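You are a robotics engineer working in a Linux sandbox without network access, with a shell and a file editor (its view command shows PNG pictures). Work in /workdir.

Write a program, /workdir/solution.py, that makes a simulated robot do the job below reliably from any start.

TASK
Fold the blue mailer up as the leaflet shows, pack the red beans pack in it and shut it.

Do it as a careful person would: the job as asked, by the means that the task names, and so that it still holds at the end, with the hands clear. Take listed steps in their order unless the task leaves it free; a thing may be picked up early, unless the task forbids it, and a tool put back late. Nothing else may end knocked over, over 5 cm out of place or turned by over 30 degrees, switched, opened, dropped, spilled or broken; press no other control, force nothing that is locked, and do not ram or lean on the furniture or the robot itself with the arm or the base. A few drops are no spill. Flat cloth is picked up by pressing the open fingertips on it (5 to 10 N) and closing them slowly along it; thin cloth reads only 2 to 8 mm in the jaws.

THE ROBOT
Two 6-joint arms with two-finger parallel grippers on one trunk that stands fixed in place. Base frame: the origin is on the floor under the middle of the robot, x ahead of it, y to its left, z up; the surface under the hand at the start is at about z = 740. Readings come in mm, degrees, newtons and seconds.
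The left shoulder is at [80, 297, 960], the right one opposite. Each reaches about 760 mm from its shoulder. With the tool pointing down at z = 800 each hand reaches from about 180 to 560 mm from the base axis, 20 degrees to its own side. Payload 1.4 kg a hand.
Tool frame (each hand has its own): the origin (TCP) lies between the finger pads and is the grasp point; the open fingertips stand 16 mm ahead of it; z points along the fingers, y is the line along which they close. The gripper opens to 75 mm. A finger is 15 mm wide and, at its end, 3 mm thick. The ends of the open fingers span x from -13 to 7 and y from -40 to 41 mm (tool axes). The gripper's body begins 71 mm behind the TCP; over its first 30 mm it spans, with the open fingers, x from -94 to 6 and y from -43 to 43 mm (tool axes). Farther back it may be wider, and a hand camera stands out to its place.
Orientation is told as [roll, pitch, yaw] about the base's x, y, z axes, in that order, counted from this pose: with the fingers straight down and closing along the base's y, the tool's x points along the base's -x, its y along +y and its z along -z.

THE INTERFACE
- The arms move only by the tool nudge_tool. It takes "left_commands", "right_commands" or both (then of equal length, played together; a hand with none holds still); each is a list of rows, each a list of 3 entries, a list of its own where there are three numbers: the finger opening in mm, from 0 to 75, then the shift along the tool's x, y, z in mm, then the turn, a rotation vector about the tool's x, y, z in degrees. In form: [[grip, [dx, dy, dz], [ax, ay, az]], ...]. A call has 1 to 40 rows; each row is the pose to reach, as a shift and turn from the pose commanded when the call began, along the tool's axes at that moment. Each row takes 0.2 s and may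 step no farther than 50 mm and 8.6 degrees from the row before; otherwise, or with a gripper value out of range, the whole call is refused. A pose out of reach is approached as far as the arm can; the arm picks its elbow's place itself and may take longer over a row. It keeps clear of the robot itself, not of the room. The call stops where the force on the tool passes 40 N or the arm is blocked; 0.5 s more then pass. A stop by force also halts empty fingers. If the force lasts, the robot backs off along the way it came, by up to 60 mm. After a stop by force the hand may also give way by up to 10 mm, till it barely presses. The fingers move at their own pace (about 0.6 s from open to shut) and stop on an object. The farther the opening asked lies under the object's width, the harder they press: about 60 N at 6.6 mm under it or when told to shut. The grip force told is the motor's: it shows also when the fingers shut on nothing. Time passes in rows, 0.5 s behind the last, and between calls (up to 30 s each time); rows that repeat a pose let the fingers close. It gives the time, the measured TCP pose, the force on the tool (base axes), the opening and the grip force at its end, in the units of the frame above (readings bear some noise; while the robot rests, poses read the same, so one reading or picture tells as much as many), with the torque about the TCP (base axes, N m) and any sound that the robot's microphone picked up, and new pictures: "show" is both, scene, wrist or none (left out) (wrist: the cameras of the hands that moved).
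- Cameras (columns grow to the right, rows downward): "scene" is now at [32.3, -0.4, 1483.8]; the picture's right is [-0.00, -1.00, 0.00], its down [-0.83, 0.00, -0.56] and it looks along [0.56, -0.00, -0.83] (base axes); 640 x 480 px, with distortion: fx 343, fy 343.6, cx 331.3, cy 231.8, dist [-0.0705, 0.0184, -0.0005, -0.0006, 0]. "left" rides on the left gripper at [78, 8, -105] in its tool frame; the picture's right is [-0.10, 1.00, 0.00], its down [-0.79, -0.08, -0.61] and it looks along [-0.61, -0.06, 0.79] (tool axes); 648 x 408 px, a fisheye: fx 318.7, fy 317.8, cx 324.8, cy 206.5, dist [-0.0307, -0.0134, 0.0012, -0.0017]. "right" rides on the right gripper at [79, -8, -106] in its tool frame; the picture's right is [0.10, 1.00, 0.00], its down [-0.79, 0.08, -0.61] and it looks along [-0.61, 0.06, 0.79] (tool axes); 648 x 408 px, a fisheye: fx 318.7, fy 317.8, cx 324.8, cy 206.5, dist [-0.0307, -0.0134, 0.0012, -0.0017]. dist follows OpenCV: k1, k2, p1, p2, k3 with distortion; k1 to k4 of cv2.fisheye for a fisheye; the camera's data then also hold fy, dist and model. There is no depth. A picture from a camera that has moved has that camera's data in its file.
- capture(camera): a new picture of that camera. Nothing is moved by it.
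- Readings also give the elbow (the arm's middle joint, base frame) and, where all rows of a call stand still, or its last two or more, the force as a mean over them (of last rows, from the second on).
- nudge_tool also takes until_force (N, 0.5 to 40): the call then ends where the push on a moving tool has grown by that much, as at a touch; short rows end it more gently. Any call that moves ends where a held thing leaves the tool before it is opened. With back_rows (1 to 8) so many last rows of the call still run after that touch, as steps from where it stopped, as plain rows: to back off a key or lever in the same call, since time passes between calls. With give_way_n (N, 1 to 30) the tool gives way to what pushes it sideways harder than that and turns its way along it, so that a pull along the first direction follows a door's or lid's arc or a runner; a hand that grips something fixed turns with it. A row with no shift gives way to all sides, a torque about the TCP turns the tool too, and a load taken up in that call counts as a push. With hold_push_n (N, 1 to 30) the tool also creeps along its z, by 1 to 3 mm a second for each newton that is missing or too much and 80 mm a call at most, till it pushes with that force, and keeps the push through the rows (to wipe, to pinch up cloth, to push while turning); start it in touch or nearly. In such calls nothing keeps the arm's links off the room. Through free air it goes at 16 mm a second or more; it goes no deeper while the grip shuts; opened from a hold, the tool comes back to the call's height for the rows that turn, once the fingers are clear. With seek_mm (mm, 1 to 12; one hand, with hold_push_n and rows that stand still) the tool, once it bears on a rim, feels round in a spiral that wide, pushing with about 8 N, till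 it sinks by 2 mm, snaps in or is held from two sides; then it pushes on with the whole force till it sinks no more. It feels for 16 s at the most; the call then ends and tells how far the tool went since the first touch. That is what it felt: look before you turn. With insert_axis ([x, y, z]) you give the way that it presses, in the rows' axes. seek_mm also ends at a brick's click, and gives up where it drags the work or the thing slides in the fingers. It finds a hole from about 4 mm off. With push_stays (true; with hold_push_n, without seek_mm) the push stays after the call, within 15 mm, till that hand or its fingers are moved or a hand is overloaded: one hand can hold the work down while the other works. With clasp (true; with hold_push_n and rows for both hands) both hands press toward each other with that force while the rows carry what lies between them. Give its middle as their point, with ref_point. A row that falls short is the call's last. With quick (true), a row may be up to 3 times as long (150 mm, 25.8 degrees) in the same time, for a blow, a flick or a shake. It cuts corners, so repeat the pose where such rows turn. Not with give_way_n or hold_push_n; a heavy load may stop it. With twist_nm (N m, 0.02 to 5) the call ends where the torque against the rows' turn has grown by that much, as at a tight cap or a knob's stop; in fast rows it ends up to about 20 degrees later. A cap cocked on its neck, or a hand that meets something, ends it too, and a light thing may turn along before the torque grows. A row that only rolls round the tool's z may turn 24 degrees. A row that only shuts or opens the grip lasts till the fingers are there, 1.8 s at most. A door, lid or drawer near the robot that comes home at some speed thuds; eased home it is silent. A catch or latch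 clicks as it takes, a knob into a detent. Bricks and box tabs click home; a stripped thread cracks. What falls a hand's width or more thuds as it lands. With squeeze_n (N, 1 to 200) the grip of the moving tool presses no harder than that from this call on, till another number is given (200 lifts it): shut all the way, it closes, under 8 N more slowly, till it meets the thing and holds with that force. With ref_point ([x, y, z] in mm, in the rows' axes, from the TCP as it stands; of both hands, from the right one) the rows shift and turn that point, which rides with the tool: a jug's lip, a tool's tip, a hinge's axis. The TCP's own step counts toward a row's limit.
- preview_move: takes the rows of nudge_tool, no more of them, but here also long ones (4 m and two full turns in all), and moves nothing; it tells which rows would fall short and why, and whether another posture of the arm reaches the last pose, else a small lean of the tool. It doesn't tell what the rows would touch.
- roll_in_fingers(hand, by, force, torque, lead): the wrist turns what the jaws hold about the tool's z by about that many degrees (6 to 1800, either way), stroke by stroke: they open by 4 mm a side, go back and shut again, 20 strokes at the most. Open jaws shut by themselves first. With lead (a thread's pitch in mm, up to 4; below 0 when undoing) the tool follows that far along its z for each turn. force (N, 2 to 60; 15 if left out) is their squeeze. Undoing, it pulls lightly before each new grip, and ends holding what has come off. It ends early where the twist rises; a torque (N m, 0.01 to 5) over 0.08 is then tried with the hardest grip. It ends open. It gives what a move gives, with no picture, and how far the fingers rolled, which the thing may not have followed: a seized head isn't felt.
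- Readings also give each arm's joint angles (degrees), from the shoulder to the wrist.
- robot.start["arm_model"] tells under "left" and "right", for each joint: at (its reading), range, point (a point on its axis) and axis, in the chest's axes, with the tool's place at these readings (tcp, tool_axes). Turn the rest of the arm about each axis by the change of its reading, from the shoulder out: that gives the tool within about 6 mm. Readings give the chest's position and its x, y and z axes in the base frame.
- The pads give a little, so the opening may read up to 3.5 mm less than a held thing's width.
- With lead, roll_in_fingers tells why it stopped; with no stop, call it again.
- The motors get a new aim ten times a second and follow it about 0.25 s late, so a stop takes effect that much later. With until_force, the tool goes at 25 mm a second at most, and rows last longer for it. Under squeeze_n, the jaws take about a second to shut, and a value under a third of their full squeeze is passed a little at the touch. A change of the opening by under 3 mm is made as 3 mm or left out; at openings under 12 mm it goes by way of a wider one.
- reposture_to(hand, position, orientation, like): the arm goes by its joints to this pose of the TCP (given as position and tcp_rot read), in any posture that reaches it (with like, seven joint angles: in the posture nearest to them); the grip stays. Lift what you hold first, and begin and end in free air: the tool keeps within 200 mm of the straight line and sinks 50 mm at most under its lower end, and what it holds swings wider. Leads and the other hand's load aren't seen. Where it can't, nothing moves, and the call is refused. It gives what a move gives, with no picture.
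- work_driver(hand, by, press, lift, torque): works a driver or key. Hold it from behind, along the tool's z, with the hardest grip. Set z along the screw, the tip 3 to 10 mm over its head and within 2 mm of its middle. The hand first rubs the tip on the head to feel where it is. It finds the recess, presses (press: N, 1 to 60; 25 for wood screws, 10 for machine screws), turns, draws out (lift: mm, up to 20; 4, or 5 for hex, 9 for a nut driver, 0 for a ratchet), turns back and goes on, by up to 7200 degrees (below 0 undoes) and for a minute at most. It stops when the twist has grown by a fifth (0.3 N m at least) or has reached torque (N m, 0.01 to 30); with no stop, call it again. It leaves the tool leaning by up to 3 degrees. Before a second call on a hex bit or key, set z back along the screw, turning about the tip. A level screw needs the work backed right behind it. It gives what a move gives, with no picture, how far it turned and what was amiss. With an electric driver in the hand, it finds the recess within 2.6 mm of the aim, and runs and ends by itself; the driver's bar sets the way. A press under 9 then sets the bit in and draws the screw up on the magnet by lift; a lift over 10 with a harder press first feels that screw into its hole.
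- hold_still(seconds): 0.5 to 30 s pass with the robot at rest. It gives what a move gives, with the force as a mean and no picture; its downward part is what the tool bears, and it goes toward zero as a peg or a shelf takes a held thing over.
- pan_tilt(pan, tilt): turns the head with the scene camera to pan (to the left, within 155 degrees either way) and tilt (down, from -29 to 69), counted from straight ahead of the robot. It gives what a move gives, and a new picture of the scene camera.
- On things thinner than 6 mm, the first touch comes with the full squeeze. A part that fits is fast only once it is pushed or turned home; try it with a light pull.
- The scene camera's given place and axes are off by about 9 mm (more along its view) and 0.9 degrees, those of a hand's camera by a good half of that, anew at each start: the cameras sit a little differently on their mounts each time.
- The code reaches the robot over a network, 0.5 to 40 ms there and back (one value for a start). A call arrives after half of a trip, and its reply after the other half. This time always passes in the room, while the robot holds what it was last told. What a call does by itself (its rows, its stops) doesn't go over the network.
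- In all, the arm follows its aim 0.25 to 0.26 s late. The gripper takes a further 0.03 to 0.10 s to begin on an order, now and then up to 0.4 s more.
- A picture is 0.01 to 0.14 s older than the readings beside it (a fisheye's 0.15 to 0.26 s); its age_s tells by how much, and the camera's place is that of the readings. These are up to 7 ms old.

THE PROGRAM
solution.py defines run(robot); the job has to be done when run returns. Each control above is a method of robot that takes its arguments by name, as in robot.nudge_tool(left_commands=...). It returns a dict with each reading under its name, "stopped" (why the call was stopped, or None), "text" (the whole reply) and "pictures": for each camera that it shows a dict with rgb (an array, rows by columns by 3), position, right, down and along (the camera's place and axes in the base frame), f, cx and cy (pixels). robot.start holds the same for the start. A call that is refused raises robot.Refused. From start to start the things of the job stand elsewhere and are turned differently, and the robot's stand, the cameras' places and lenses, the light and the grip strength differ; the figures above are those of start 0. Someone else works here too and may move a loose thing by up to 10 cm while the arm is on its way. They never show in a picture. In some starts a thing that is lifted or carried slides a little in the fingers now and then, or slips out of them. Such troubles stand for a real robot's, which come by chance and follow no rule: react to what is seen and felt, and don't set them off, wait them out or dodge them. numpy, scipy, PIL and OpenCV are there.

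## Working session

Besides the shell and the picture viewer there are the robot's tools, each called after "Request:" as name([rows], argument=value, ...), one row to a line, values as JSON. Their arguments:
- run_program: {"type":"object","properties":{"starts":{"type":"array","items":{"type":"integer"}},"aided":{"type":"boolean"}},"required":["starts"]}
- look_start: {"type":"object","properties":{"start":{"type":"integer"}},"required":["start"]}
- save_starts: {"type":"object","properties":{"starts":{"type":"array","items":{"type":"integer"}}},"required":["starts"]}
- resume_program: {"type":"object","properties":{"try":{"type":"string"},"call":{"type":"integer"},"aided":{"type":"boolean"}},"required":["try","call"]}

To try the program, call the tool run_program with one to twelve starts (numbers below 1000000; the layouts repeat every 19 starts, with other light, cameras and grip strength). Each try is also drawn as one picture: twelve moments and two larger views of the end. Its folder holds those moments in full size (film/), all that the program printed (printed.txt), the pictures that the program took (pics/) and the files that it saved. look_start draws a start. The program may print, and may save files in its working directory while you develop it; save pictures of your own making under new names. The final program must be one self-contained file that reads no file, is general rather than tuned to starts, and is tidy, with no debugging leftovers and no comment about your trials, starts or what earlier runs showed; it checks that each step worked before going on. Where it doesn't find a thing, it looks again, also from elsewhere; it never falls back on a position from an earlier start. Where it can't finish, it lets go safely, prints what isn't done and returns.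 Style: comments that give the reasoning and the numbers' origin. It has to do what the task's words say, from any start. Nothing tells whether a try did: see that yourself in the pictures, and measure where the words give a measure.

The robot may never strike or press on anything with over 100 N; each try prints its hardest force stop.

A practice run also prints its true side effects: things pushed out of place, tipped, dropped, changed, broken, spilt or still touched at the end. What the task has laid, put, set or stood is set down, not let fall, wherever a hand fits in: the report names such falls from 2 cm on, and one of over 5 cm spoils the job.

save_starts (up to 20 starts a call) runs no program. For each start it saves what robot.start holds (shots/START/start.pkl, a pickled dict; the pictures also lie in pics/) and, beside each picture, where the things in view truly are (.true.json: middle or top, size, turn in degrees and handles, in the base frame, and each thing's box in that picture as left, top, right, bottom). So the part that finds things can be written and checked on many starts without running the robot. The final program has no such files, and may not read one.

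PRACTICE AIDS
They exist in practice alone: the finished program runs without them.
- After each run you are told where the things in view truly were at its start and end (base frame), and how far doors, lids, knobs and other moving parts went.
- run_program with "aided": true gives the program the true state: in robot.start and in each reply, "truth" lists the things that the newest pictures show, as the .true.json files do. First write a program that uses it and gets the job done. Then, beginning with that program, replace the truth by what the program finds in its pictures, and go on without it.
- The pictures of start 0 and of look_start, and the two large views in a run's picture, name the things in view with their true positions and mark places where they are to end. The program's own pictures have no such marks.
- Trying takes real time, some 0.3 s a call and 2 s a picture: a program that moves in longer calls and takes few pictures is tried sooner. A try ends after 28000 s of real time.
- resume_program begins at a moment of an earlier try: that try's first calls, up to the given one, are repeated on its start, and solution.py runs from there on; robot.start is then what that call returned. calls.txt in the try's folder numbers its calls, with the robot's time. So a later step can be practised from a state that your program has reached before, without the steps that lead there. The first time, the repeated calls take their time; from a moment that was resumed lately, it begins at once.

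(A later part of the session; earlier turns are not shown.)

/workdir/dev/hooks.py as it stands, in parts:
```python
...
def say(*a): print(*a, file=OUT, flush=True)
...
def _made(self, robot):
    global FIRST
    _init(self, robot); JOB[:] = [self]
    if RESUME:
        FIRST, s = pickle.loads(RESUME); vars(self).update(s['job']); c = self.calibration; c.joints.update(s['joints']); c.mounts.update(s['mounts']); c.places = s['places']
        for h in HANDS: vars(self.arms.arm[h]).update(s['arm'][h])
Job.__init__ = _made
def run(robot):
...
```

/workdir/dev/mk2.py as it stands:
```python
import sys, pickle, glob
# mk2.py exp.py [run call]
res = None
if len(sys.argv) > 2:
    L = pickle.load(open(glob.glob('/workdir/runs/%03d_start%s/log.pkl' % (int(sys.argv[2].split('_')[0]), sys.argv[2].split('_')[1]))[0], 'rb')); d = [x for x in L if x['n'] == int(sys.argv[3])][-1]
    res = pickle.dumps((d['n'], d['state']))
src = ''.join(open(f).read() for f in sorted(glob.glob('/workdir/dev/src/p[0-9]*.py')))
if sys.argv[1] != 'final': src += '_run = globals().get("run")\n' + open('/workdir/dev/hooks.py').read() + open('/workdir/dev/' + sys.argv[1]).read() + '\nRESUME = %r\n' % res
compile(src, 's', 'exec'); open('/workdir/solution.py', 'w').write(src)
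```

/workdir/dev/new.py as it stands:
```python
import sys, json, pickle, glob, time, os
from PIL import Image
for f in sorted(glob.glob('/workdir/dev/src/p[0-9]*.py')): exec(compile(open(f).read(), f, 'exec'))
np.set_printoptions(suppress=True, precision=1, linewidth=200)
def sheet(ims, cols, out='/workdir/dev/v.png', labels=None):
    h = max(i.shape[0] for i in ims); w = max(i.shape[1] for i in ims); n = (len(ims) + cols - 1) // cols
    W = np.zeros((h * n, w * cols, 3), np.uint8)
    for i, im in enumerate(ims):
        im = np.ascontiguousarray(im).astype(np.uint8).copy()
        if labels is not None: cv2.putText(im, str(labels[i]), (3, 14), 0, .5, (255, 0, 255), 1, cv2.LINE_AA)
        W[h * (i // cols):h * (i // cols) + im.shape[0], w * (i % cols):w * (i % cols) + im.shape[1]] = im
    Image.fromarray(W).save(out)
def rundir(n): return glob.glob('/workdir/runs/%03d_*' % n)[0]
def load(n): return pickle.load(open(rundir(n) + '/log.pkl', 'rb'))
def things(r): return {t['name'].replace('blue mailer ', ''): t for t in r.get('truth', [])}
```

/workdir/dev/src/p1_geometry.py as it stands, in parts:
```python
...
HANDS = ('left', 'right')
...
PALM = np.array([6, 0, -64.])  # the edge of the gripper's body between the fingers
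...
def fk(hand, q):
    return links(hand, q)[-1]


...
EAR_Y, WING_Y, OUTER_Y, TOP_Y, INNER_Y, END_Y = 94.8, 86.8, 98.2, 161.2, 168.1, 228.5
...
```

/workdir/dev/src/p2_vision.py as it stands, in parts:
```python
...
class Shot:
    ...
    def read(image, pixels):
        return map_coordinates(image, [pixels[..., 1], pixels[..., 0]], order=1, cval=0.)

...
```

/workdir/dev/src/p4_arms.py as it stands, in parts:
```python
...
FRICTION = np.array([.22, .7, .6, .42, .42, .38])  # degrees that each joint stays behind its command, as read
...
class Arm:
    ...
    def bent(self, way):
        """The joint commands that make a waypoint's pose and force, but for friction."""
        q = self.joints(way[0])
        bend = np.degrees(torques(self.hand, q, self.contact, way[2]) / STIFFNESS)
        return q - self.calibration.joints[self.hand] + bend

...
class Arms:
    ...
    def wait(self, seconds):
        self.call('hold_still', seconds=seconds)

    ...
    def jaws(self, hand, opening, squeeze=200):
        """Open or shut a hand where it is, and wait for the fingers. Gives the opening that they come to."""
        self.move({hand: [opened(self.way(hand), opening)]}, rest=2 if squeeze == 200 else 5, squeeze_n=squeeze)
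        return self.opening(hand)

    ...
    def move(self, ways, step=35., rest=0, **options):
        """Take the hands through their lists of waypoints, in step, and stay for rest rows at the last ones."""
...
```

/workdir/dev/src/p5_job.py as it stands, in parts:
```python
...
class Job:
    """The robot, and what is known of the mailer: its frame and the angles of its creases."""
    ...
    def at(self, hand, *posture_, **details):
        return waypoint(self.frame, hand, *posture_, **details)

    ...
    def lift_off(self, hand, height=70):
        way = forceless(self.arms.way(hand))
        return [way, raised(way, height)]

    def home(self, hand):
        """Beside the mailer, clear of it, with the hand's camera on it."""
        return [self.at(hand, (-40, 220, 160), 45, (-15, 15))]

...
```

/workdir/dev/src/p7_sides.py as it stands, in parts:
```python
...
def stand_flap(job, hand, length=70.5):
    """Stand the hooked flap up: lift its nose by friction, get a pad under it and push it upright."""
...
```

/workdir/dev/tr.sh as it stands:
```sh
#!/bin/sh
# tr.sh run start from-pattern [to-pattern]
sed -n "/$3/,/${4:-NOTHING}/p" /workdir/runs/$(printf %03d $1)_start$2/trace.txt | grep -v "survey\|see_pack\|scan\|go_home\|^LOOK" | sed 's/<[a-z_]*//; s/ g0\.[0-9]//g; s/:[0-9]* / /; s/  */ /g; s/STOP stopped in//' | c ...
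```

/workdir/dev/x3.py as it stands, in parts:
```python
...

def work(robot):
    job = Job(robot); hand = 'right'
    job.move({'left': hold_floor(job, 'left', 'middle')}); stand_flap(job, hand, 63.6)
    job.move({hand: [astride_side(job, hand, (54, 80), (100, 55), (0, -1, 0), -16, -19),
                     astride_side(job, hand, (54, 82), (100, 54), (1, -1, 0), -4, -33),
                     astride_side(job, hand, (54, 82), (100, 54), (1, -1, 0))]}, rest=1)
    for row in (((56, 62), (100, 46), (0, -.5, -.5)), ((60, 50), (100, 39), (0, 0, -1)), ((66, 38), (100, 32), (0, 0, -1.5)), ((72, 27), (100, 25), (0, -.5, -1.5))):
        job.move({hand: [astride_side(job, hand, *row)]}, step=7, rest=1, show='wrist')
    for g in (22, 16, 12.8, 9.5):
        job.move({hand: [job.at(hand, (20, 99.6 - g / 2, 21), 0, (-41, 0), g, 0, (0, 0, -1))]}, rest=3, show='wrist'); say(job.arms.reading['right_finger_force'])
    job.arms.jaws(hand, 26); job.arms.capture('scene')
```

Request:
resume_program(try="064_start12", call=147, aided=true)

```text
start 12: the program ran to its end; ended at 430 s after 16 calls; force stops 0; side effects: none; picture: runs/065_start12/film.png
truly, at the start (base frame, mm): blue mailer middle [370.0, 148.0, 741.0], turned -117.0 degrees; red beans pack middle [538.0, -183.0, 758.0], turned -120.0 degrees; blue mailer inside top [373.0, 146.0, 743.0], turned -117.0 degrees; blue mailer front wall middle [294.0, 187.0, 741.0], turned to 0.0 degrees (shut 90.0, open 0.0); toothpick cup middle [402.0, -421.0, 774.0], turned -90.0 degrees; carrying knob middle [382.0, -341.0, 755.0], turned -90.0 degrees; blue mailer right front ear middle [240.0, 82.0, 741.0], turned to -0.0 degrees (shut 90.0, open 0.0); blue mailer left front ear middle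 [350.0, 292.0, 741.0], turned to -0.0 degrees (shut 90.0, open 0.0); blue mailer right outer wall middle [310.0, 33.0, 741.0], turned to -0.0 degrees (shut 90.0, open 0.0); cayenne shaker middle [472.0, -351.0, 774.0], turned -90.0 degrees; blue mailer left outer wall middle [430.0, 263.0, 741.0], turned to -0.0 degrees (shut 90.0, open 0.0); blue mailer right wall top middle [294.0, 2.0, 741.0], turned to 0.0 degrees (shut 90.0, open 0.0); blue mailer back wall middle [446.0, 109.0, 741.0], turned to -0.0 degrees (shut 90.0, open 0.0); blue mailer right back ear middle [390.0, 4.0, 741.0], turned to 0.0 degrees (shut 90.0, open 0.0); blue mailer left wall top middle [446.0, 294.0, 741.0], turned to 0.0 degrees (shut 90.0, open 0.0); blue mailer right inner wall middle [278.0, -29.0, 741.0], turned to 0.0 degrees (shut 90.0, open 0.0)
truly, at the end (base frame, mm): blue mailer middle [388.0, 60.0, 742.0], turned -90.0 degrees; red beans pack middle [516.0, -208.0, 758.0], turned -179.0 degrees; blue mailer inside top [392.0, 60.0, 743.0], turned -90.0 degrees; blue mailer right front ear middle [356.0, -29.0, 772.0], turned to 105.8 degrees (shut 90.0, open 0.0); blue mailer right inner wall middle [389.0, -64.0, 749.0], turned to 14.7 degrees (shut 90.0, open 0.0); blue mailer right wall top middle [389.0, -98.0, 743.0], turned to 156.1 degrees (shut 90.0, open 0.0); blue mailer right outer wall middle [389.0, -70.0, 742.0], turned to -0.0 degrees (shut 90.0, open 0.0); blue mailer right back ear middle [421.0, -28.0, 772.0], turned to 105.8 degrees (shut 90.0, open 0.0); blue mailer right lid wing middle [445.0, -50.0, 857.0], turned to 0.1 degrees (shut 90.0, open 0.0); blue mailer front wall middle [332.0, 60.0, 773.0], turned to 87.9 degrees (shut 90.0, open 0.0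); blue mailer left lid wing middle [444.0, 171.0, 857.0], turned to 0.0 degrees (shut 90.0, open 0.0); blue mailer back wall middle [443.0, 60.0, 773.0], turned to 87.7 degrees (shut 90.0, open 0.0); blue mailer left wall top middle [387.0, 155.0, 805.0], turned to 78.8 degrees (shut 90.0, open 0.0); blue mailer lid middle [444.0, 60.0, 857.0], turned to 1.8 degrees (shut 90.0, open 0.0); blue mailer left outer wall middle [387.0, 158.0, 773.0], turned to 89.6 degrees (shut 90.0, open 0.0); blue mailer left inner wall middle [387.0, 151.0, 775.0], turned to 100.4 degrees (shut 90.0, open 0.0)
truly, parts that move: blue mailer front wall turns from 90 (shut) to 0 (open) degrees: 0 at the start, 0 to 144.4 on the way, 87.9 at the end; blue mailer right front ear turns from 90 (shut) to 0 (open) degrees: -0 at the start, -17.9 to 150 on the way, 105.8 at the end; blue mailer left front ear turns from 90 (shut) to 0 (open) degrees: -0 at the start, -17.9 to 153.5 on the way, 89.5 at the end; blue mailer right outer wall turns from 90 (shut) to 0 (open) degrees: -0 at the start, -0 to 5.2 on the way, -0 at the end; blue mailer left outer wall turns from 90 (shut) to 0 (open) degrees: -0 at the start, -0.1 to 90.5 on the way, 89.6 at the end; blue mailer right wall top turns from 90 (shut) to 0 (open) degrees: 0 at the start, 0 to 156.3 on the way, 156.1 at the end; blue mailer back wall turns from 90 (shut) to 0 (open) degrees: -0 at the start, -0 to 146.9 on the way, 87.7 at the end; blue mailer right back ear turns from 90 (shut) to 0 (open) degrees: 0 at the start, -25.4 to 159.2 on the way, 105.8 at the end
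real 595
```

```bash
cd /workdir/dev && ./tr.sh 65 12 "." | head -8; cat > t.py <<'E'
from new import *
L=pickle.load(open('/workdir/runs/064_start12/log.pkl','rb'))
ims=[]
for n in (147,):
    d=L[n-1]
    for c in ('left','right'): ims.append(cv2.imdecode(d['pictures'][c]['rgb'],1))
L=pickle.load(open('/workdir/runs/064_start4/log.pkl','rb'))
for n in (113,):
    d=L[n-1]
    for c in ('left','right'): ims.append(cv2.imdecode(d['pictures'][c]['rgb'],1))
sheet(ims,2)
E
python3 t.py
```

```text
148 405 l(-34 222 168) e(-36 194 163) F(3 1 1) | M(388 60 742)0 t0 P(516 -208 758)-179 t0 lbe=90 li=100 lo=90 lt=79 rbe=106 rfe=106 ri=15 rt=156 
149 408 stand_flap r(-42 213 52) e(-11 60 26) F(-1 1 1) g40.3 | front=88 
150 412 stand_flap r(-95 162 62) e(-63 41 10) F(2 -4 -1) g65.3 | back=88 
151 414 stand_flap r(-48 191 52) e(-32 52 21) F(-4 -0 -0) g70.3 | 
152 416 stand_flap r(-103 122 60) e(-87 54 -10) F(1 0 2) g73.3 | 
153 418 r(-71 106 71) e(-91 29 3) F(0 -0 4) g52.3 | lid=2 
154 420 r(-65 117 52) e(-85 39 -2) F(0 1 2) g46.6 | 
155 421 r(-59 127 41) e(-79 47 -4) F(-1 1 2) g41.2 | 
```

View /workdir/dev/v.png

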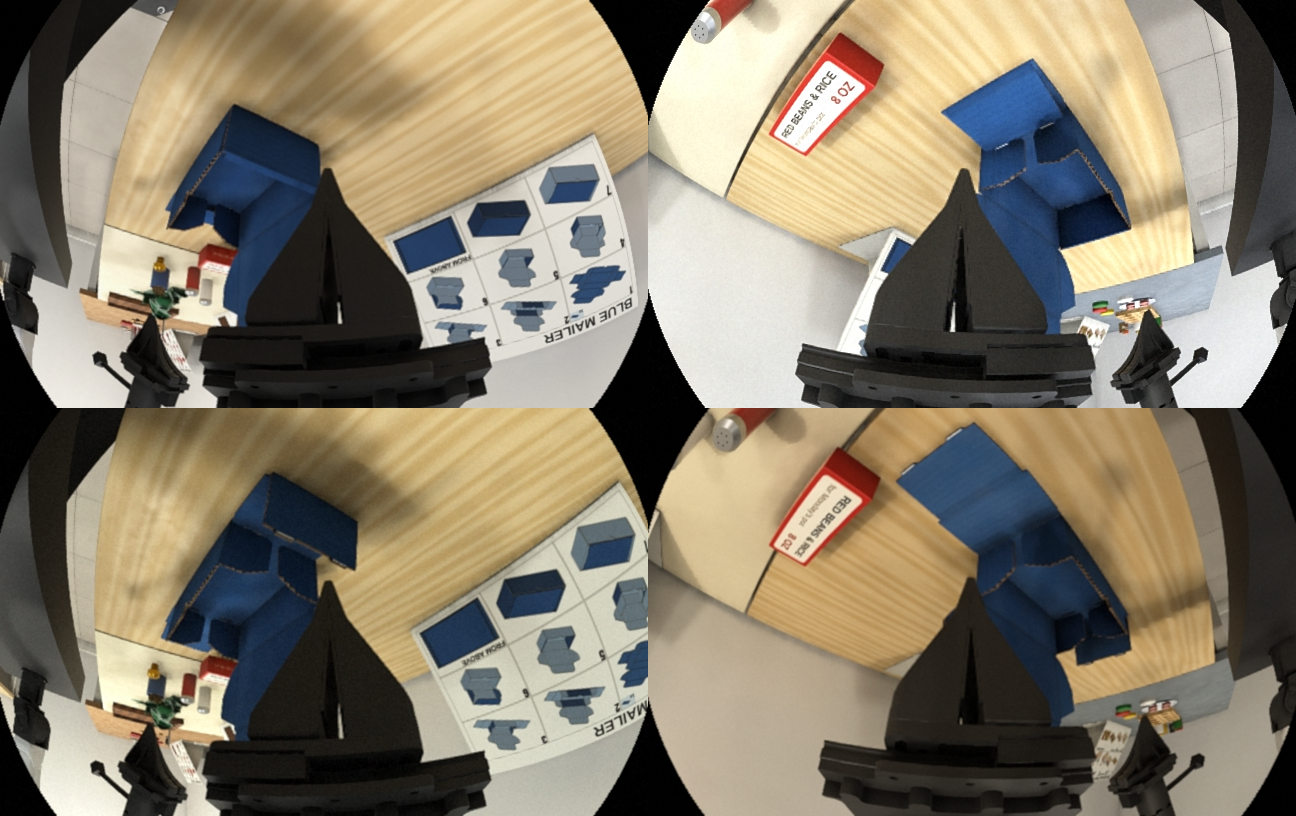

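```bash
cd /workdir/dev && python3 - <<'E'
s=open('hooks.py').read()
s=s.replace("        for h in HANDS: vars(self.arms.arm[h]).update(s['arm'][h])\n","        for h in HANDS: a = self.arms.arm[h]; vars(a).update(s['arm'][h]); a.command = fk(h, a.bent(a.way) + FRICTION * a.direction)\n")
open('hooks.py','w').write(s)
E
python3 mk2.py x3.py 64_12 147
```

```text
(no output)
```

Request:
resume_program(try="064_start12", call=147, aided=true)

```text
start 12: the program ran to its end; ended at 428 s after 16 calls; force stops 0; side effects: kit box is still touched; kit box lid is still touched; kit box right dust is still touched; kit box right inner is still touched; picture: runs/066_start12/film.png
truly, at the start (base frame, mm): blue mailer middle [370.0, 148.0, 741.0], turned -117.0 degrees; red beans pack middle [538.0, -183.0, 758.0], turned -120.0 degrees; blue mailer inside top [373.0, 146.0, 743.0], turned -117.0 degrees; blue mailer front wall middle [294.0, 187.0, 741.0], turned to 0.0 degrees (shut 90.0, open 0.0); toothpick cup middle [402.0, -421.0, 774.0], turned -90.0 degrees; carrying knob middle [382.0, -341.0, 755.0], turned -90.0 degrees; blue mailer right front ear middle [240.0, 82.0, 741.0], turned to -0.0 degrees (shut 90.0, open 0.0); blue mailer left front ear middle [350.0, 292.0, 741.0], turned to -0.0 degrees (shut 90.0, open 0.0); blue mailer right outer wall middle [310.0, 33.0, 741.0], turned to -0.0 degrees (shut 90.0, open 0.0); cayenne shaker middle [472.0, -351.0, 774.0], turned -90.0 degrees; blue mailer left outer wall middle [430.0, 263.0, 741.0], turned to -0.0 degrees (shut 90.0, open 0.0); blue mailer right wall top middle [294.0, 2.0, 741.0], turned to 0.0 degrees (shut 90.0, open 0.0); blue mailer back wall middle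 [446.0, 109.0, 741.0], turned to -0.0 degrees (shut 90.0, open 0.0); blue mailer right back ear middle [390.0, 4.0, 741.0], turned to 0.0 degrees (shut 90.0, open 0.0); blue mailer left wall top middle [446.0, 294.0, 741.0], turned to 0.0 degrees (shut 90.0, open 0.0); blue mailer right inner wall middle [278.0, -29.0, 741.0], turned to 0.0 degrees (shut 90.0, open 0.0)
truly, at the end (base frame, mm): blue mailer middle [389.0, 61.0, 741.0], turned -89.0 degrees; red beans pack middle [516.0, -208.0, 758.0], turned -179.0 degrees; blue mailer inside top [393.0, 61.0, 743.0], turned -89.0 degrees; blue mailer right back ear middle [424.0, -30.0, 774.0], turned to 97.1 degrees (shut 90.0, open 0.0); blue mailer right lid wing middle [460.0, -47.0, 856.0], turned to -1.4 degrees (shut 90.0, open 0.0); blue mailer right inner wall middle [391.0, -42.0, 801.0], turned to 8.9 degrees (shut 90.0, open 0.0); blue mailer left inner wall middle [387.0, 153.0, 775.0], turned to 100.7 degrees (shut 90.0, open 0.0); blue mailer left outer wall middle [387.0, 160.0, 773.0], turned to 89.6 degrees (shut 90.0, open 0.0); blue mailer front wall middle [334.0, 60.0, 773.0], turned to 87.7 degrees (shut 90.0, open 0.0); blue mailer back wall middle [446.0, 63.0, 773.0], turned to 84.0 degrees (shut 90.0, open 0.0); blue mailer left wall top middle [387.0, 157.0, 805.0], turned to 78.5 degrees (shut 90.0, open 0.0); blue mailer right wall top middle [392.0, -75.0, 791.0], turned to 104.7 degrees (shut 90.0, open 0.0); blue mailer right outer wall middle [391.0, -58.0, 766.0], turned to 49.2 degrees (shut 90.0, open 0.0); blue mailer lid middle [457.0, 63.0, 856.0], turned to -1.9 degrees (shut 90.0, open 0.0); blue mailer right front ear middle [359.0, -33.0, 773.0], turned to 92.9 degrees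 (shut 90.0, open 0.0); blue mailer tuck flap middle [468.0, 63.0, 936.0], turned to -1.0 degrees (shut 90.0, open 0.0)
truly, parts that move: blue mailer front wall turns from 90 (shut) to 0 (open) degrees: 0 at the start, 0 to 89.2 on the way, 87.7 at the end; blue mailer right front ear turns from 90 (shut) to 0 (open) degrees: -0 at the start, -0 to 105.8 on the way, 92.9 at the end; blue mailer left front ear turns from 90 (shut) to 0 (open) degrees: -0 at the start, -0 to -0 on the way, -0 at the end; blue mailer right outer wall turns from 90 (shut) to 0 (open) degrees: -0 at the start, -0 to 78 on the way, 49.2 at the end; blue mailer left outer wall turns from 90 (shut) to 0 (open) degrees: -0 at the start, -0 to 89.6 on the way, 89.6 at the end; blue mailer right wall top turns from 90 (shut) to 0 (open) degrees: 0 at the start, 0 to 156.1 on the way, 104.7 at the end; blue mailer back wall turns from 90 (shut) to 0 (open) degrees: -0 at the start, -0 to 87.7 on the way, 84 at the end; blue mailer right back ear turns from 90 (shut) to 0 (open) degrees: 0 at the start, 0 to 105.8 on the way, 97.1 at the end
real 69
```

```bash
cd /workdir/dev && ./tr.sh 66 12 "."
```

```text
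148 404 l(-11 32 -3) e(-13 4 -8) F(0 1 27) | M(387 60 741)0 t0 P(516 -208 758)-179 t0 back=88 front=88 lbe=90 li=100 lo=90 lt=79 rbe=105 rfe=105 ri=15
149 407 stand_flap r(-32 155 27) e(-1 2 1) F(0 -0 2) g40.3 | rt=156 
150 410 stand_flap r(-30 100 62) e(1 -22 10) F(2 -2 -0) g65.3 | M(388 61 741)1 t0 rbe=90 rfe=86 ri=8 rt=120 
151 413 stand_flap r(-17 139 30) e(-1 -0 -1) F(1 -2 1) g69.7 | rfe=69 rt=93 rw=-2 
152 415 stand_flap r(-15 74 78) e(1 5 8) F(-4 4 8) g72.7 | rfe=88 ro=78 
153 417 r(32 66 86) e(12 -11 18) F(2 -1 2) g52.7 | M(389 61 741)1 t0 rbe=92 rfe=92 ro=52 rt=103 
154 418 r(40 70 78) e(20 -8 24) F(-1 3 5) g47.0 | 
155 419 r(46 74 73) e(26 -6 29) F(-2 4 7) g41.4 | 
156 420 r(48 77 70) e(28 -6 35) F(-4 5 10) g34.9 | 
157 422 r(49 77 68) e(29 -9 42) F(-5 6 15) g28.3 | rbe=96 rfe=95 
158 423 r(52 78 66) e(32 -10 45) F(-4 4 16) g22.5 | back=85 lid=-2 rbe=98 
1.1
159 424 r(54 78 68) e(34 -13 47) F(-1 -0 12) g16.2 | 
3.5
160 426 r(54 78 68) e(34 -15 47) F(-0 -1 11) g14.9 | rfe=96 
10.3
161 427 r(55 76 68) e(35 -19 47) F(-1 -1 12) g10.5 | rbe=100 ro=50 
3.3
162 428 jaws r(55 70 69) e(35 -25 48) F(-1 -1 11) g26.2 | rbe=97 rfe=93 rt=105 
163 428 capt | 
```

```bash
cd /workdir/dev && python3 - <<'E'
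s=open('x3.py').read()
s=s.replace("stand_flap(job, hand, 63.6)","""
    job.move({hand: [job.at(hand, (0, 120, 70), 0, (-10, 30)), job.at(hand, (0, 100, 25), 0, (-10, 30)), job.at(hand, (0, 85, 25), 0, (-10, 30)), job.at(hand, (0, 85, 75), 0, (-10, 30)), job.at(hand, (-10, 170, 120), 0, (-10, 30))]}, show='wrist')
    job.move({hand: [job.at(hand, (-10, 210, 110), 0, (-5, 25))]}); stand_flap(job, hand, 63.6)""")
open('x3.py','w').write(s)
E
python3 mk2.py x3.py 64_12 147
```

```text
(no output)
```

Request:
resume_program(try="064_start12", call=147, aided=true)

```text
start 12: the program ran to its end; ended at 434 s after 19 calls; force stops 0; side effects: kit box is still touched; kit box lid is still touched; kit box right inner is still touched; picture: runs/067_start12/film.png
truly, at the start (base frame, mm): blue mailer middle [370.0, 148.0, 741.0], turned -117.0 degrees; red beans pack middle [538.0, -183.0, 758.0], turned -120.0 degrees; blue mailer inside top [373.0, 146.0, 743.0], turned -117.0 degrees; blue mailer front wall middle [294.0, 187.0, 741.0], turned to 0.0 degrees (shut 90.0, open 0.0); toothpick cup middle [402.0, -421.0, 774.0], turned -90.0 degrees; carrying knob middle [382.0, -341.0, 755.0], turned -90.0 degrees; blue mailer right front ear middle [240.0, 82.0, 741.0], turned to -0.0 degrees (shut 90.0, open 0.0); blue mailer left front ear middle [350.0, 292.0, 741.0], turned to -0.0 degrees (shut 90.0, open 0.0); blue mailer right outer wall middle [310.0, 33.0, 741.0], turned to -0.0 degrees (shut 90.0, open 0.0); cayenne shaker middle [472.0, -351.0, 774.0], turned -90.0 degrees; blue mailer left outer wall middle [430.0, 263.0, 741.0], turned to -0.0 degrees (shut 90.0, open 0.0); blue mailer right wall top middle [294.0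, 2.0, 741.0], turned to 0.0 degrees (shut 90.0, open 0.0); blue mailer back wall middle [446.0, 109.0, 741.0], turned to -0.0 degrees (shut 90.0, open 0.0); blue mailer right back ear middle [390.0, 4.0, 741.0], turned to 0.0 degrees (shut 90.0, open 0.0); blue mailer left wall top middle [446.0, 294.0, 741.0], turned to 0.0 degrees (shut 90.0, open 0.0); blue mailer right inner wall middle [278.0, -29.0, 741.0], turned to 0.0 degrees (shut 90.0, open 0.0)
truly, at the end (base frame, mm): blue mailer middle [390.0, 61.0, 741.0], turned -88.0 degrees; red beans pack middle [516.0, -208.0, 758.0], turned -179.0 degrees; blue mailer inside top [394.0, 61.0, 743.0], turned -88.0 degrees; blue mailer right back ear middle [425.0, -30.0, 773.0], turned to 97.8 degrees (shut 90.0, open 0.0); blue mailer left inner wall middle [388.0, 152.0, 775.0], turned to 100.9 degrees (shut 90.0, open 0.0); blue mailer right inner wall middle [393.0, -42.0, 802.0], turned to 11.5 degrees (shut 90.0, open 0.0); blue mailer right lid wing middle [465.0, -47.0, 856.0], turned to -14.2 degrees (shut 90.0, open 0.0); blue mailer front wall middle [335.0, 59.0, 773.0], turned to 87.8 degrees (shut 90.0, open 0.0); blue mailer left outer wall middle [388.0, 159.0, 773.0], turned to 89.6 degrees (shut 90.0, open 0.0); blue mailer back wall middle [447.0, 62.0, 773.0], turned to 85.3 degrees (shut 90.0, open 0.0); blue mailer left wall top middle [388.0, 156.0, 805.0], turned to 78.3 degrees (shut 90.0, open 0.0); blue mailer lid middle [456.0, 62.0, 856.0], turned to -2.7 degrees (shut 90.0, open 0.0); blue mailer right wall top middle [394.0, -74.0, 792.0], turned to 101.9 degrees (shut 90.0, open 0.0); blue mailer right outer wall middle [393.0, -58.0, 766.0], turned to 50.8 degrees (shut 90.0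, open 0.0); blue mailer right front ear middle [361.0, -33.0, 773.0], turned to 95.5 degrees (shut 90.0, open 0.0); blue mailer tuck flap middle [467.0, 63.0, 936.0], turned to -1.0 degrees (shut 90.0, open 0.0)
truly, parts that move: blue mailer front wall turns from 90 (shut) to 0 (open) degrees: 0 at the start, 0 to 89.1 on the way, 87.8 at the end; blue mailer right front ear turns from 90 (shut) to 0 (open) degrees: -0 at the start, -0 to 105.8 on the way, 95.5 at the end; blue mailer left front ear turns from 90 (shut) to 0 (open) degrees: -0 at the start, -0 to -0 on the way, -0 at the end; blue mailer right outer wall turns from 90 (shut) to 0 (open) degrees: -0 at the start, -0 to 85.6 on the way, 50.8 at the end; blue mailer left outer wall turns from 90 (shut) to 0 (open) degrees: -0 at the start, -0 to 89.7 on the way, 89.6 at the end; blue mailer right wall top turns from 90 (shut) to 0 (open) degrees: 0 at the start, 0 to 156.1 on the way, 101.9 at the end; blue mailer back wall turns from 90 (shut) to 0 (open) degrees: -0 at the start, -0 to 88 on the way, 85.3 at the end; blue mailer right back ear turns from 90 (shut) to 0 (open) degrees: 0 at the start, 0 to 105.8 on the way, 97.8 at the end
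real 77
```

```bash
cd /workdir/dev && ./tr.sh 67 12 "."
```

```text
148 404 l(-11 32 -3) e(-13 4 -8) F(0 1 27) | M(387 60 741)0 t0 P(516 -208 758)-179 t0 back=88 front=88 lbe=90 li=100 lo=90 lt=79 rbe=105 rfe=105 ri=15
149 408 r(-10 169 118) e(-0 -1 -2) F(3 -2 -1) | rbe=90 rfe=84 ri=6 rt=93 rw=-14 
150 409 r(-11 209 111) e(-1 -1 1) F(-4 -0 -1) | 
151 410 stand_flap r(-32 154 27) e(-1 0 1) F(-0 -0 1) g40.1 | 
152 414 stand_flap r(-32 101 61) e(-1 -21 10) F(3 -1 -1) g64.9 | rfe=86 ri=9 ro=2 rt=119 
153 416 stand_flap r(-17 140 30) e(-1 1 -1) F(1 -1 2) g69.7 | rfe=69 ri=8 ro=0 rt=93 
154 418 stand_flap r(-8 67 81) e(8 -2 11) F(-3 4 6) g72.9 | rfe=89 ro=86 
155 420 r(31 67 86) e(11 -10 18) F(-0 0 3) g52.7 | M(388 61 741)1 t0 rfe=91 ri=9 ro=54 rt=102 
156 422 r(39 68 78) e(19 -10 24) F(-3 3 4) g45.6 | ro=53 
157 423 r(46 72 75) e(26 -8 30) F(-1 4 8) g41.6 | 
158 424 r(47 73 71) e(27 -10 36) F(-7 6 12) g34.6 | lid=-3 
159 426 r(48 72 70) e(28 -14 44) F(-6 6 16) g27.9 | lid=-5 rbe=96 rfe=95 
160 427 r(51 74 68) e(31 -14 47) F(-6 5 15) g22.1 | back=86 rbe=100 rfe=99 
1.0
161 429 r(57 72 74) e(37 -20 53) F(-1 -1 2) g16.0 | M(390 61 742)1 t0 lid=-2 rbe=94 rfe=90 ro=50 rt=103  row 4 (right hand) the held thing left the to
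162 430 l(-8 33 -3) e(-10 5 -8) F(-1 -1 28) r(55 71 70) e(35 -21 49) F(-3 0 13) g16.0 | M(390 61 741)2 t0 ri=11 
0.0
163 431 r(54 71 70) e(34 -22 49) F(-1 -1 12) g12.8 | rbe=97 rfe=94 
0.6
164 433 r(55 73 70) e(35 -22 49) F(-0 -0 12) g9.9 | rbe=99 rfe=97 rt=102 
0.1
165 434 jaws r(55 66 71) e(35 -29 50) F(0 -2 10) g25.6 | rfe=96 
166 434 capt | 
```

```bash
cd /workdir/dev
python3 - <<'E'
s=open('x2.py').read()
open('x3.py','w').write(s[:s.index('def work')]+'''
def work(robot):
    job = Job(robot); hand = 'left'; arms = job.arms
    way = lambda z, opening, newtons: job.at(hand, (20, EAR_Y, z), 0, (-41, 0), opening, 0, (.2 * newtons, 0, -newtons))
    ff = lambda: say('   ff', arms.reading['left_finger_force'])
    job.move({hand: [job.at(hand, (20, 99.6 - 9, 22), 0, (-41, 0), 18, 0, (0, 0, -1))]}, rest=1); ff()
    job.move({'right': job.lift_off('right', 85) + job.home('right')})
    job.move({hand: [way(21, 18, 1)]}, rest=1); ff()
    arms.arm[hand].contact = PALM
    arms.jaws(hand, 9.8, 200); ff()
    for n in (4, 8, 12, 16, 20, 24, 28):
        if arms.clicks < 2: job.move({hand: [way(13, 9.8, n)]}, rest=2); ff()
    if arms.clicks < 2: arms.wait(4)
    job.move({hand: [way(16, 9.8, 0)]}, show='wrist'); arms.jaws(hand, 26)
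''')
E
python3 mk2.py x3.py 64_4 120
```

```text
(no output)
```

Request:
resume_program(try="064_start4", call=120, aided=true)

```text
start 4: the program ran to its end; ended at 364 s after 15 calls; force stops 0; side effects: none; picture: runs/068_start4/film.png
truly, at the start (base frame, mm): blue mailer middle [366.0, 226.0, 741.0], turned -106.0 degrees; red beans pack middle [355.0, -133.0, 758.0], turned 52.0 degrees; blue mailer inside top [370.0, 225.0, 743.0], turned -106.0 degrees; blue mailer right inner wall middle [312.0, 35.0, 741.0], turned to 0.0 degrees (shut 90.0, open 0.0); blue mailer right wall top middle [321.0, 68.0, 741.0], turned to 0.0 degrees (shut 90.0, open 0.0); blue mailer right outer wall middle [330.0, 101.0, 741.0], turned to -0.0 degrees (shut 90.0, open 0.0); blue mailer right front ear middle [253.0, 135.0, 741.0], turned to -0.0 degrees (shut 90.0, open 0.0); blue mailer front wall middle [284.0, 249.0, 741.0], turned to 0.0 degrees (shut 90.0, open 0.0); blue mailer right back ear middle [414.0, 89.0, 741.0], turned to 0.0 degrees (shut 90.0, open 0.0); blue mailer left front ear middle [317.0, 363.0, 741.0], turned to -0.0 degrees (shut 90.0, open 0.0); blue mailer left outer wall middle [401.0, 351.0, 741.0], turned to -0.0 degrees (shut 90.0, open 0.0); blue mailer back wall middle [448.0, 203.0, 741.0], turned to -0.0 degrees (shut 90.0, open 0.0); blue mailer left wall top middle [411.0, 385.0, 741.0], turned to 0.0 degrees (shut 90.0, open 0.0); blue mailer left back ear middle [479.0, 318.0, 741.0], turned to 0.0 degrees (shut 90.0, open 0.0); blue mailer right lid wing middle [499.0, 74.0, 741.0], turned to 0.0 degrees (shut 90.0, open 0.0); blue mailer left inner wall middle [420.0, 418.0, 741.0], turned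 to 0.0 degrees (shut 90.0, open 0.0)
truly, at the end (base frame, mm): blue mailer middle [372.0, 46.0, 741.0], turned -93.0 degrees; red beans pack middle [494.0, -233.0, 758.0], turned -3.0 degrees; blue mailer inside top [376.0, 46.0, 743.0], turned -93.0 degrees; blue mailer left outer wall middle [377.0, 144.0, 773.0], turned to 89.6 degrees (shut 90.0, open 0.0); blue mailer left inner wall middle [377.0, 137.0, 775.0], turned to 100.1 degrees (shut 90.0, open 0.0); blue mailer left wall top middle [377.0, 141.0, 805.0], turned to 79.2 degrees (shut 90.0, open 0.0); blue mailer left front ear middle [346.0, 143.0, 772.0], turned to 89.5 degrees (shut 90.0, open 0.0); blue mailer left lid wing middle [432.0, 153.0, 857.0], turned to 0.1 degrees (shut 90.0, open 0.0); blue mailer back wall middle [427.0, 43.0, 773.0], turned to 88.2 degrees (shut 90.0, open 0.0); blue mailer front wall middle [317.0, 49.0, 773.0], turned to 87.9 degrees (shut 90.0, open 0.0); blue mailer lid middle [426.0, 43.0, 857.0], turned to 3.8 degrees (shut 90.0, open 0.0); blue mailer right lid wing middle [420.0, -67.0, 857.0], turned to 0.1 degrees (shut 90.0, open 0.0); blue mailer right inner wall middle [362.0, -153.0, 742.0], turned to 0.1 degrees (shut 90.0, open 0.0); blue mailer right wall top middle [364.0, -119.0, 742.0], turned to 0.3 degrees (shut 90.0, open 0.0); blue mailer right back ear middle [398.0, -51.0, 772.0], turned to 87.5 degrees (shut 90.0, open 0.0); blue mailer right front ear middle [336.0, -48.0, 772.0], turned to 88.3 degrees (shut 90.0, open 0.0)
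truly, parts that move: blue mailer right inner wall turns from 90 (shut) to 0 (open) degrees: 0 at the start, 0 to 0.1 on the way, 0.1 at the end; blue mailer right wall top turns from 90 (shut) to 0 (open) degrees: 0 at the start, -0.1 to 0.3 on the way, 0.3 at the end; blue mailer right outer wall turns from 90 (shut) to 0 (open) degrees: -0 at the start, -0 to 5.3 on the way, 0 at the end; blue mailer right front ear turns from 90 (shut) to 0 (open) degrees: -0 at the start, -19.8 to 153.1 on the way, 88.3 at the end; blue mailer front wall turns from 90 (shut) to 0 (open) degrees: 0 at the start, 0 to 145.2 on the way, 87.9 at the end; blue mailer right back ear turns from 90 (shut) to 0 (open) degrees: 0 at the start, -27.1 to 154.2 on the way, 87.5 at the end; blue mailer left front ear turns from 90 (shut) to 0 (open) degrees: -0 at the start, -19.8 to 154.4 on the way, 89.5 at the end; blue mailer left outer wall turns from 90 (shut) to 0 (open) degrees: -0 at the start, -0.1 to 90.4 on the way, 89.6 at the end
real 528
```

```bash
cd /workdir/dev && ./tr.sh 68 4 "."
```

```text
121 344 l(21 88 25) e(1 -2 3) F(-4 3 5) g18.5 | M(378 42 741)-3 t0 P(494 -233 758)-3 t0 back=88 front=87 lbe=90 lfe=90 li=130 lo=90 lt=37 lid=3 rbe=88
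 ff 5.8
122 345 r(-1 32 6) e(39 -188 -154) F(-0 0 2) | M(378 42 742)-3 t0 lt=39  row 5 (left hand) the held thing left the tool; the commanded pose is now the
123 349 l(22 89 24) e(2 -2 2) F(-4 3 4) g17.8 r(-41 221 161) e(-1 1 1) F(4 -1 1) | M(378 42 741)-3 t0 li=128 
124 350 l(22 91 24) e(2 -4 3) F(1 -2 3) g17.8 | lt=40 
 ff 2.2
125 351 jaws l(23 92 24) e(3 -3 3) F(-0 -0 -0) g10.6 | M(377 41 742)-4 t0 li=122 lt=55  row 3 (left hand): the held thing left the tool; the commanded
126 352 jaws l(23 93 24) e(3 -2 3) F(-0 -2 3) g10.2 r(-42 222 160) e(-2 2 0) F(2 -2 0) | M(377 41 741)-4 t0 
 ff 5.0
127 353 l(24 94 16) e(4 -1 3) F(-2 0 6) g10.2 | M(378 42 741)-4 t0 li=121 lt=57 
 ff 3.8
128 355 l(24 94 15) e(4 -0 2) F(-0 0 1) g9.9 | M(378 43 742)-4 t0 lt=59  row 4 (left hand) the held thing left the tool; the commanded pose is now the
129 355 l(23 94 14) e(3 -1 1) F(-2 1 10) g9.9 r(-42 222 160) e(-2 2 0) F(4 -2 1) | M(378 43 741)-4 t0 
 ff 1.8
130 357 l(23 95 13) e(3 -0 -0) F(-1 -0 12) g9.6 | M(378 43 742)-4 t0 li=119 
 ff 1.0
131 358 l(23 95 12) e(3 -0 -1) F(-0 -1 15) g9.6 | lt=60 
 ff 0.8
132 359 l(22 95 11) e(2 0 -2) F(-2 -1 17) g9.6 | li=108 lt=72 
 ff 0.7
133 361 l(21 95 9) e(1 1 -4) F(-2 -2 19) g9.6 | M(378 43 742)-4 t1 li=100 lt=81 heard click, click
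 ff 1.9
134 363 l(17 98 13) e(-3 3 -3) F(1 -1 -2) g9.9 | M(372 46 742)-3 t0 
135 364 jaws l(17 97 14) e(-3 2 -2) F(1 -1 -1) g25.7 | M(372 46 741)-3 t0 
```

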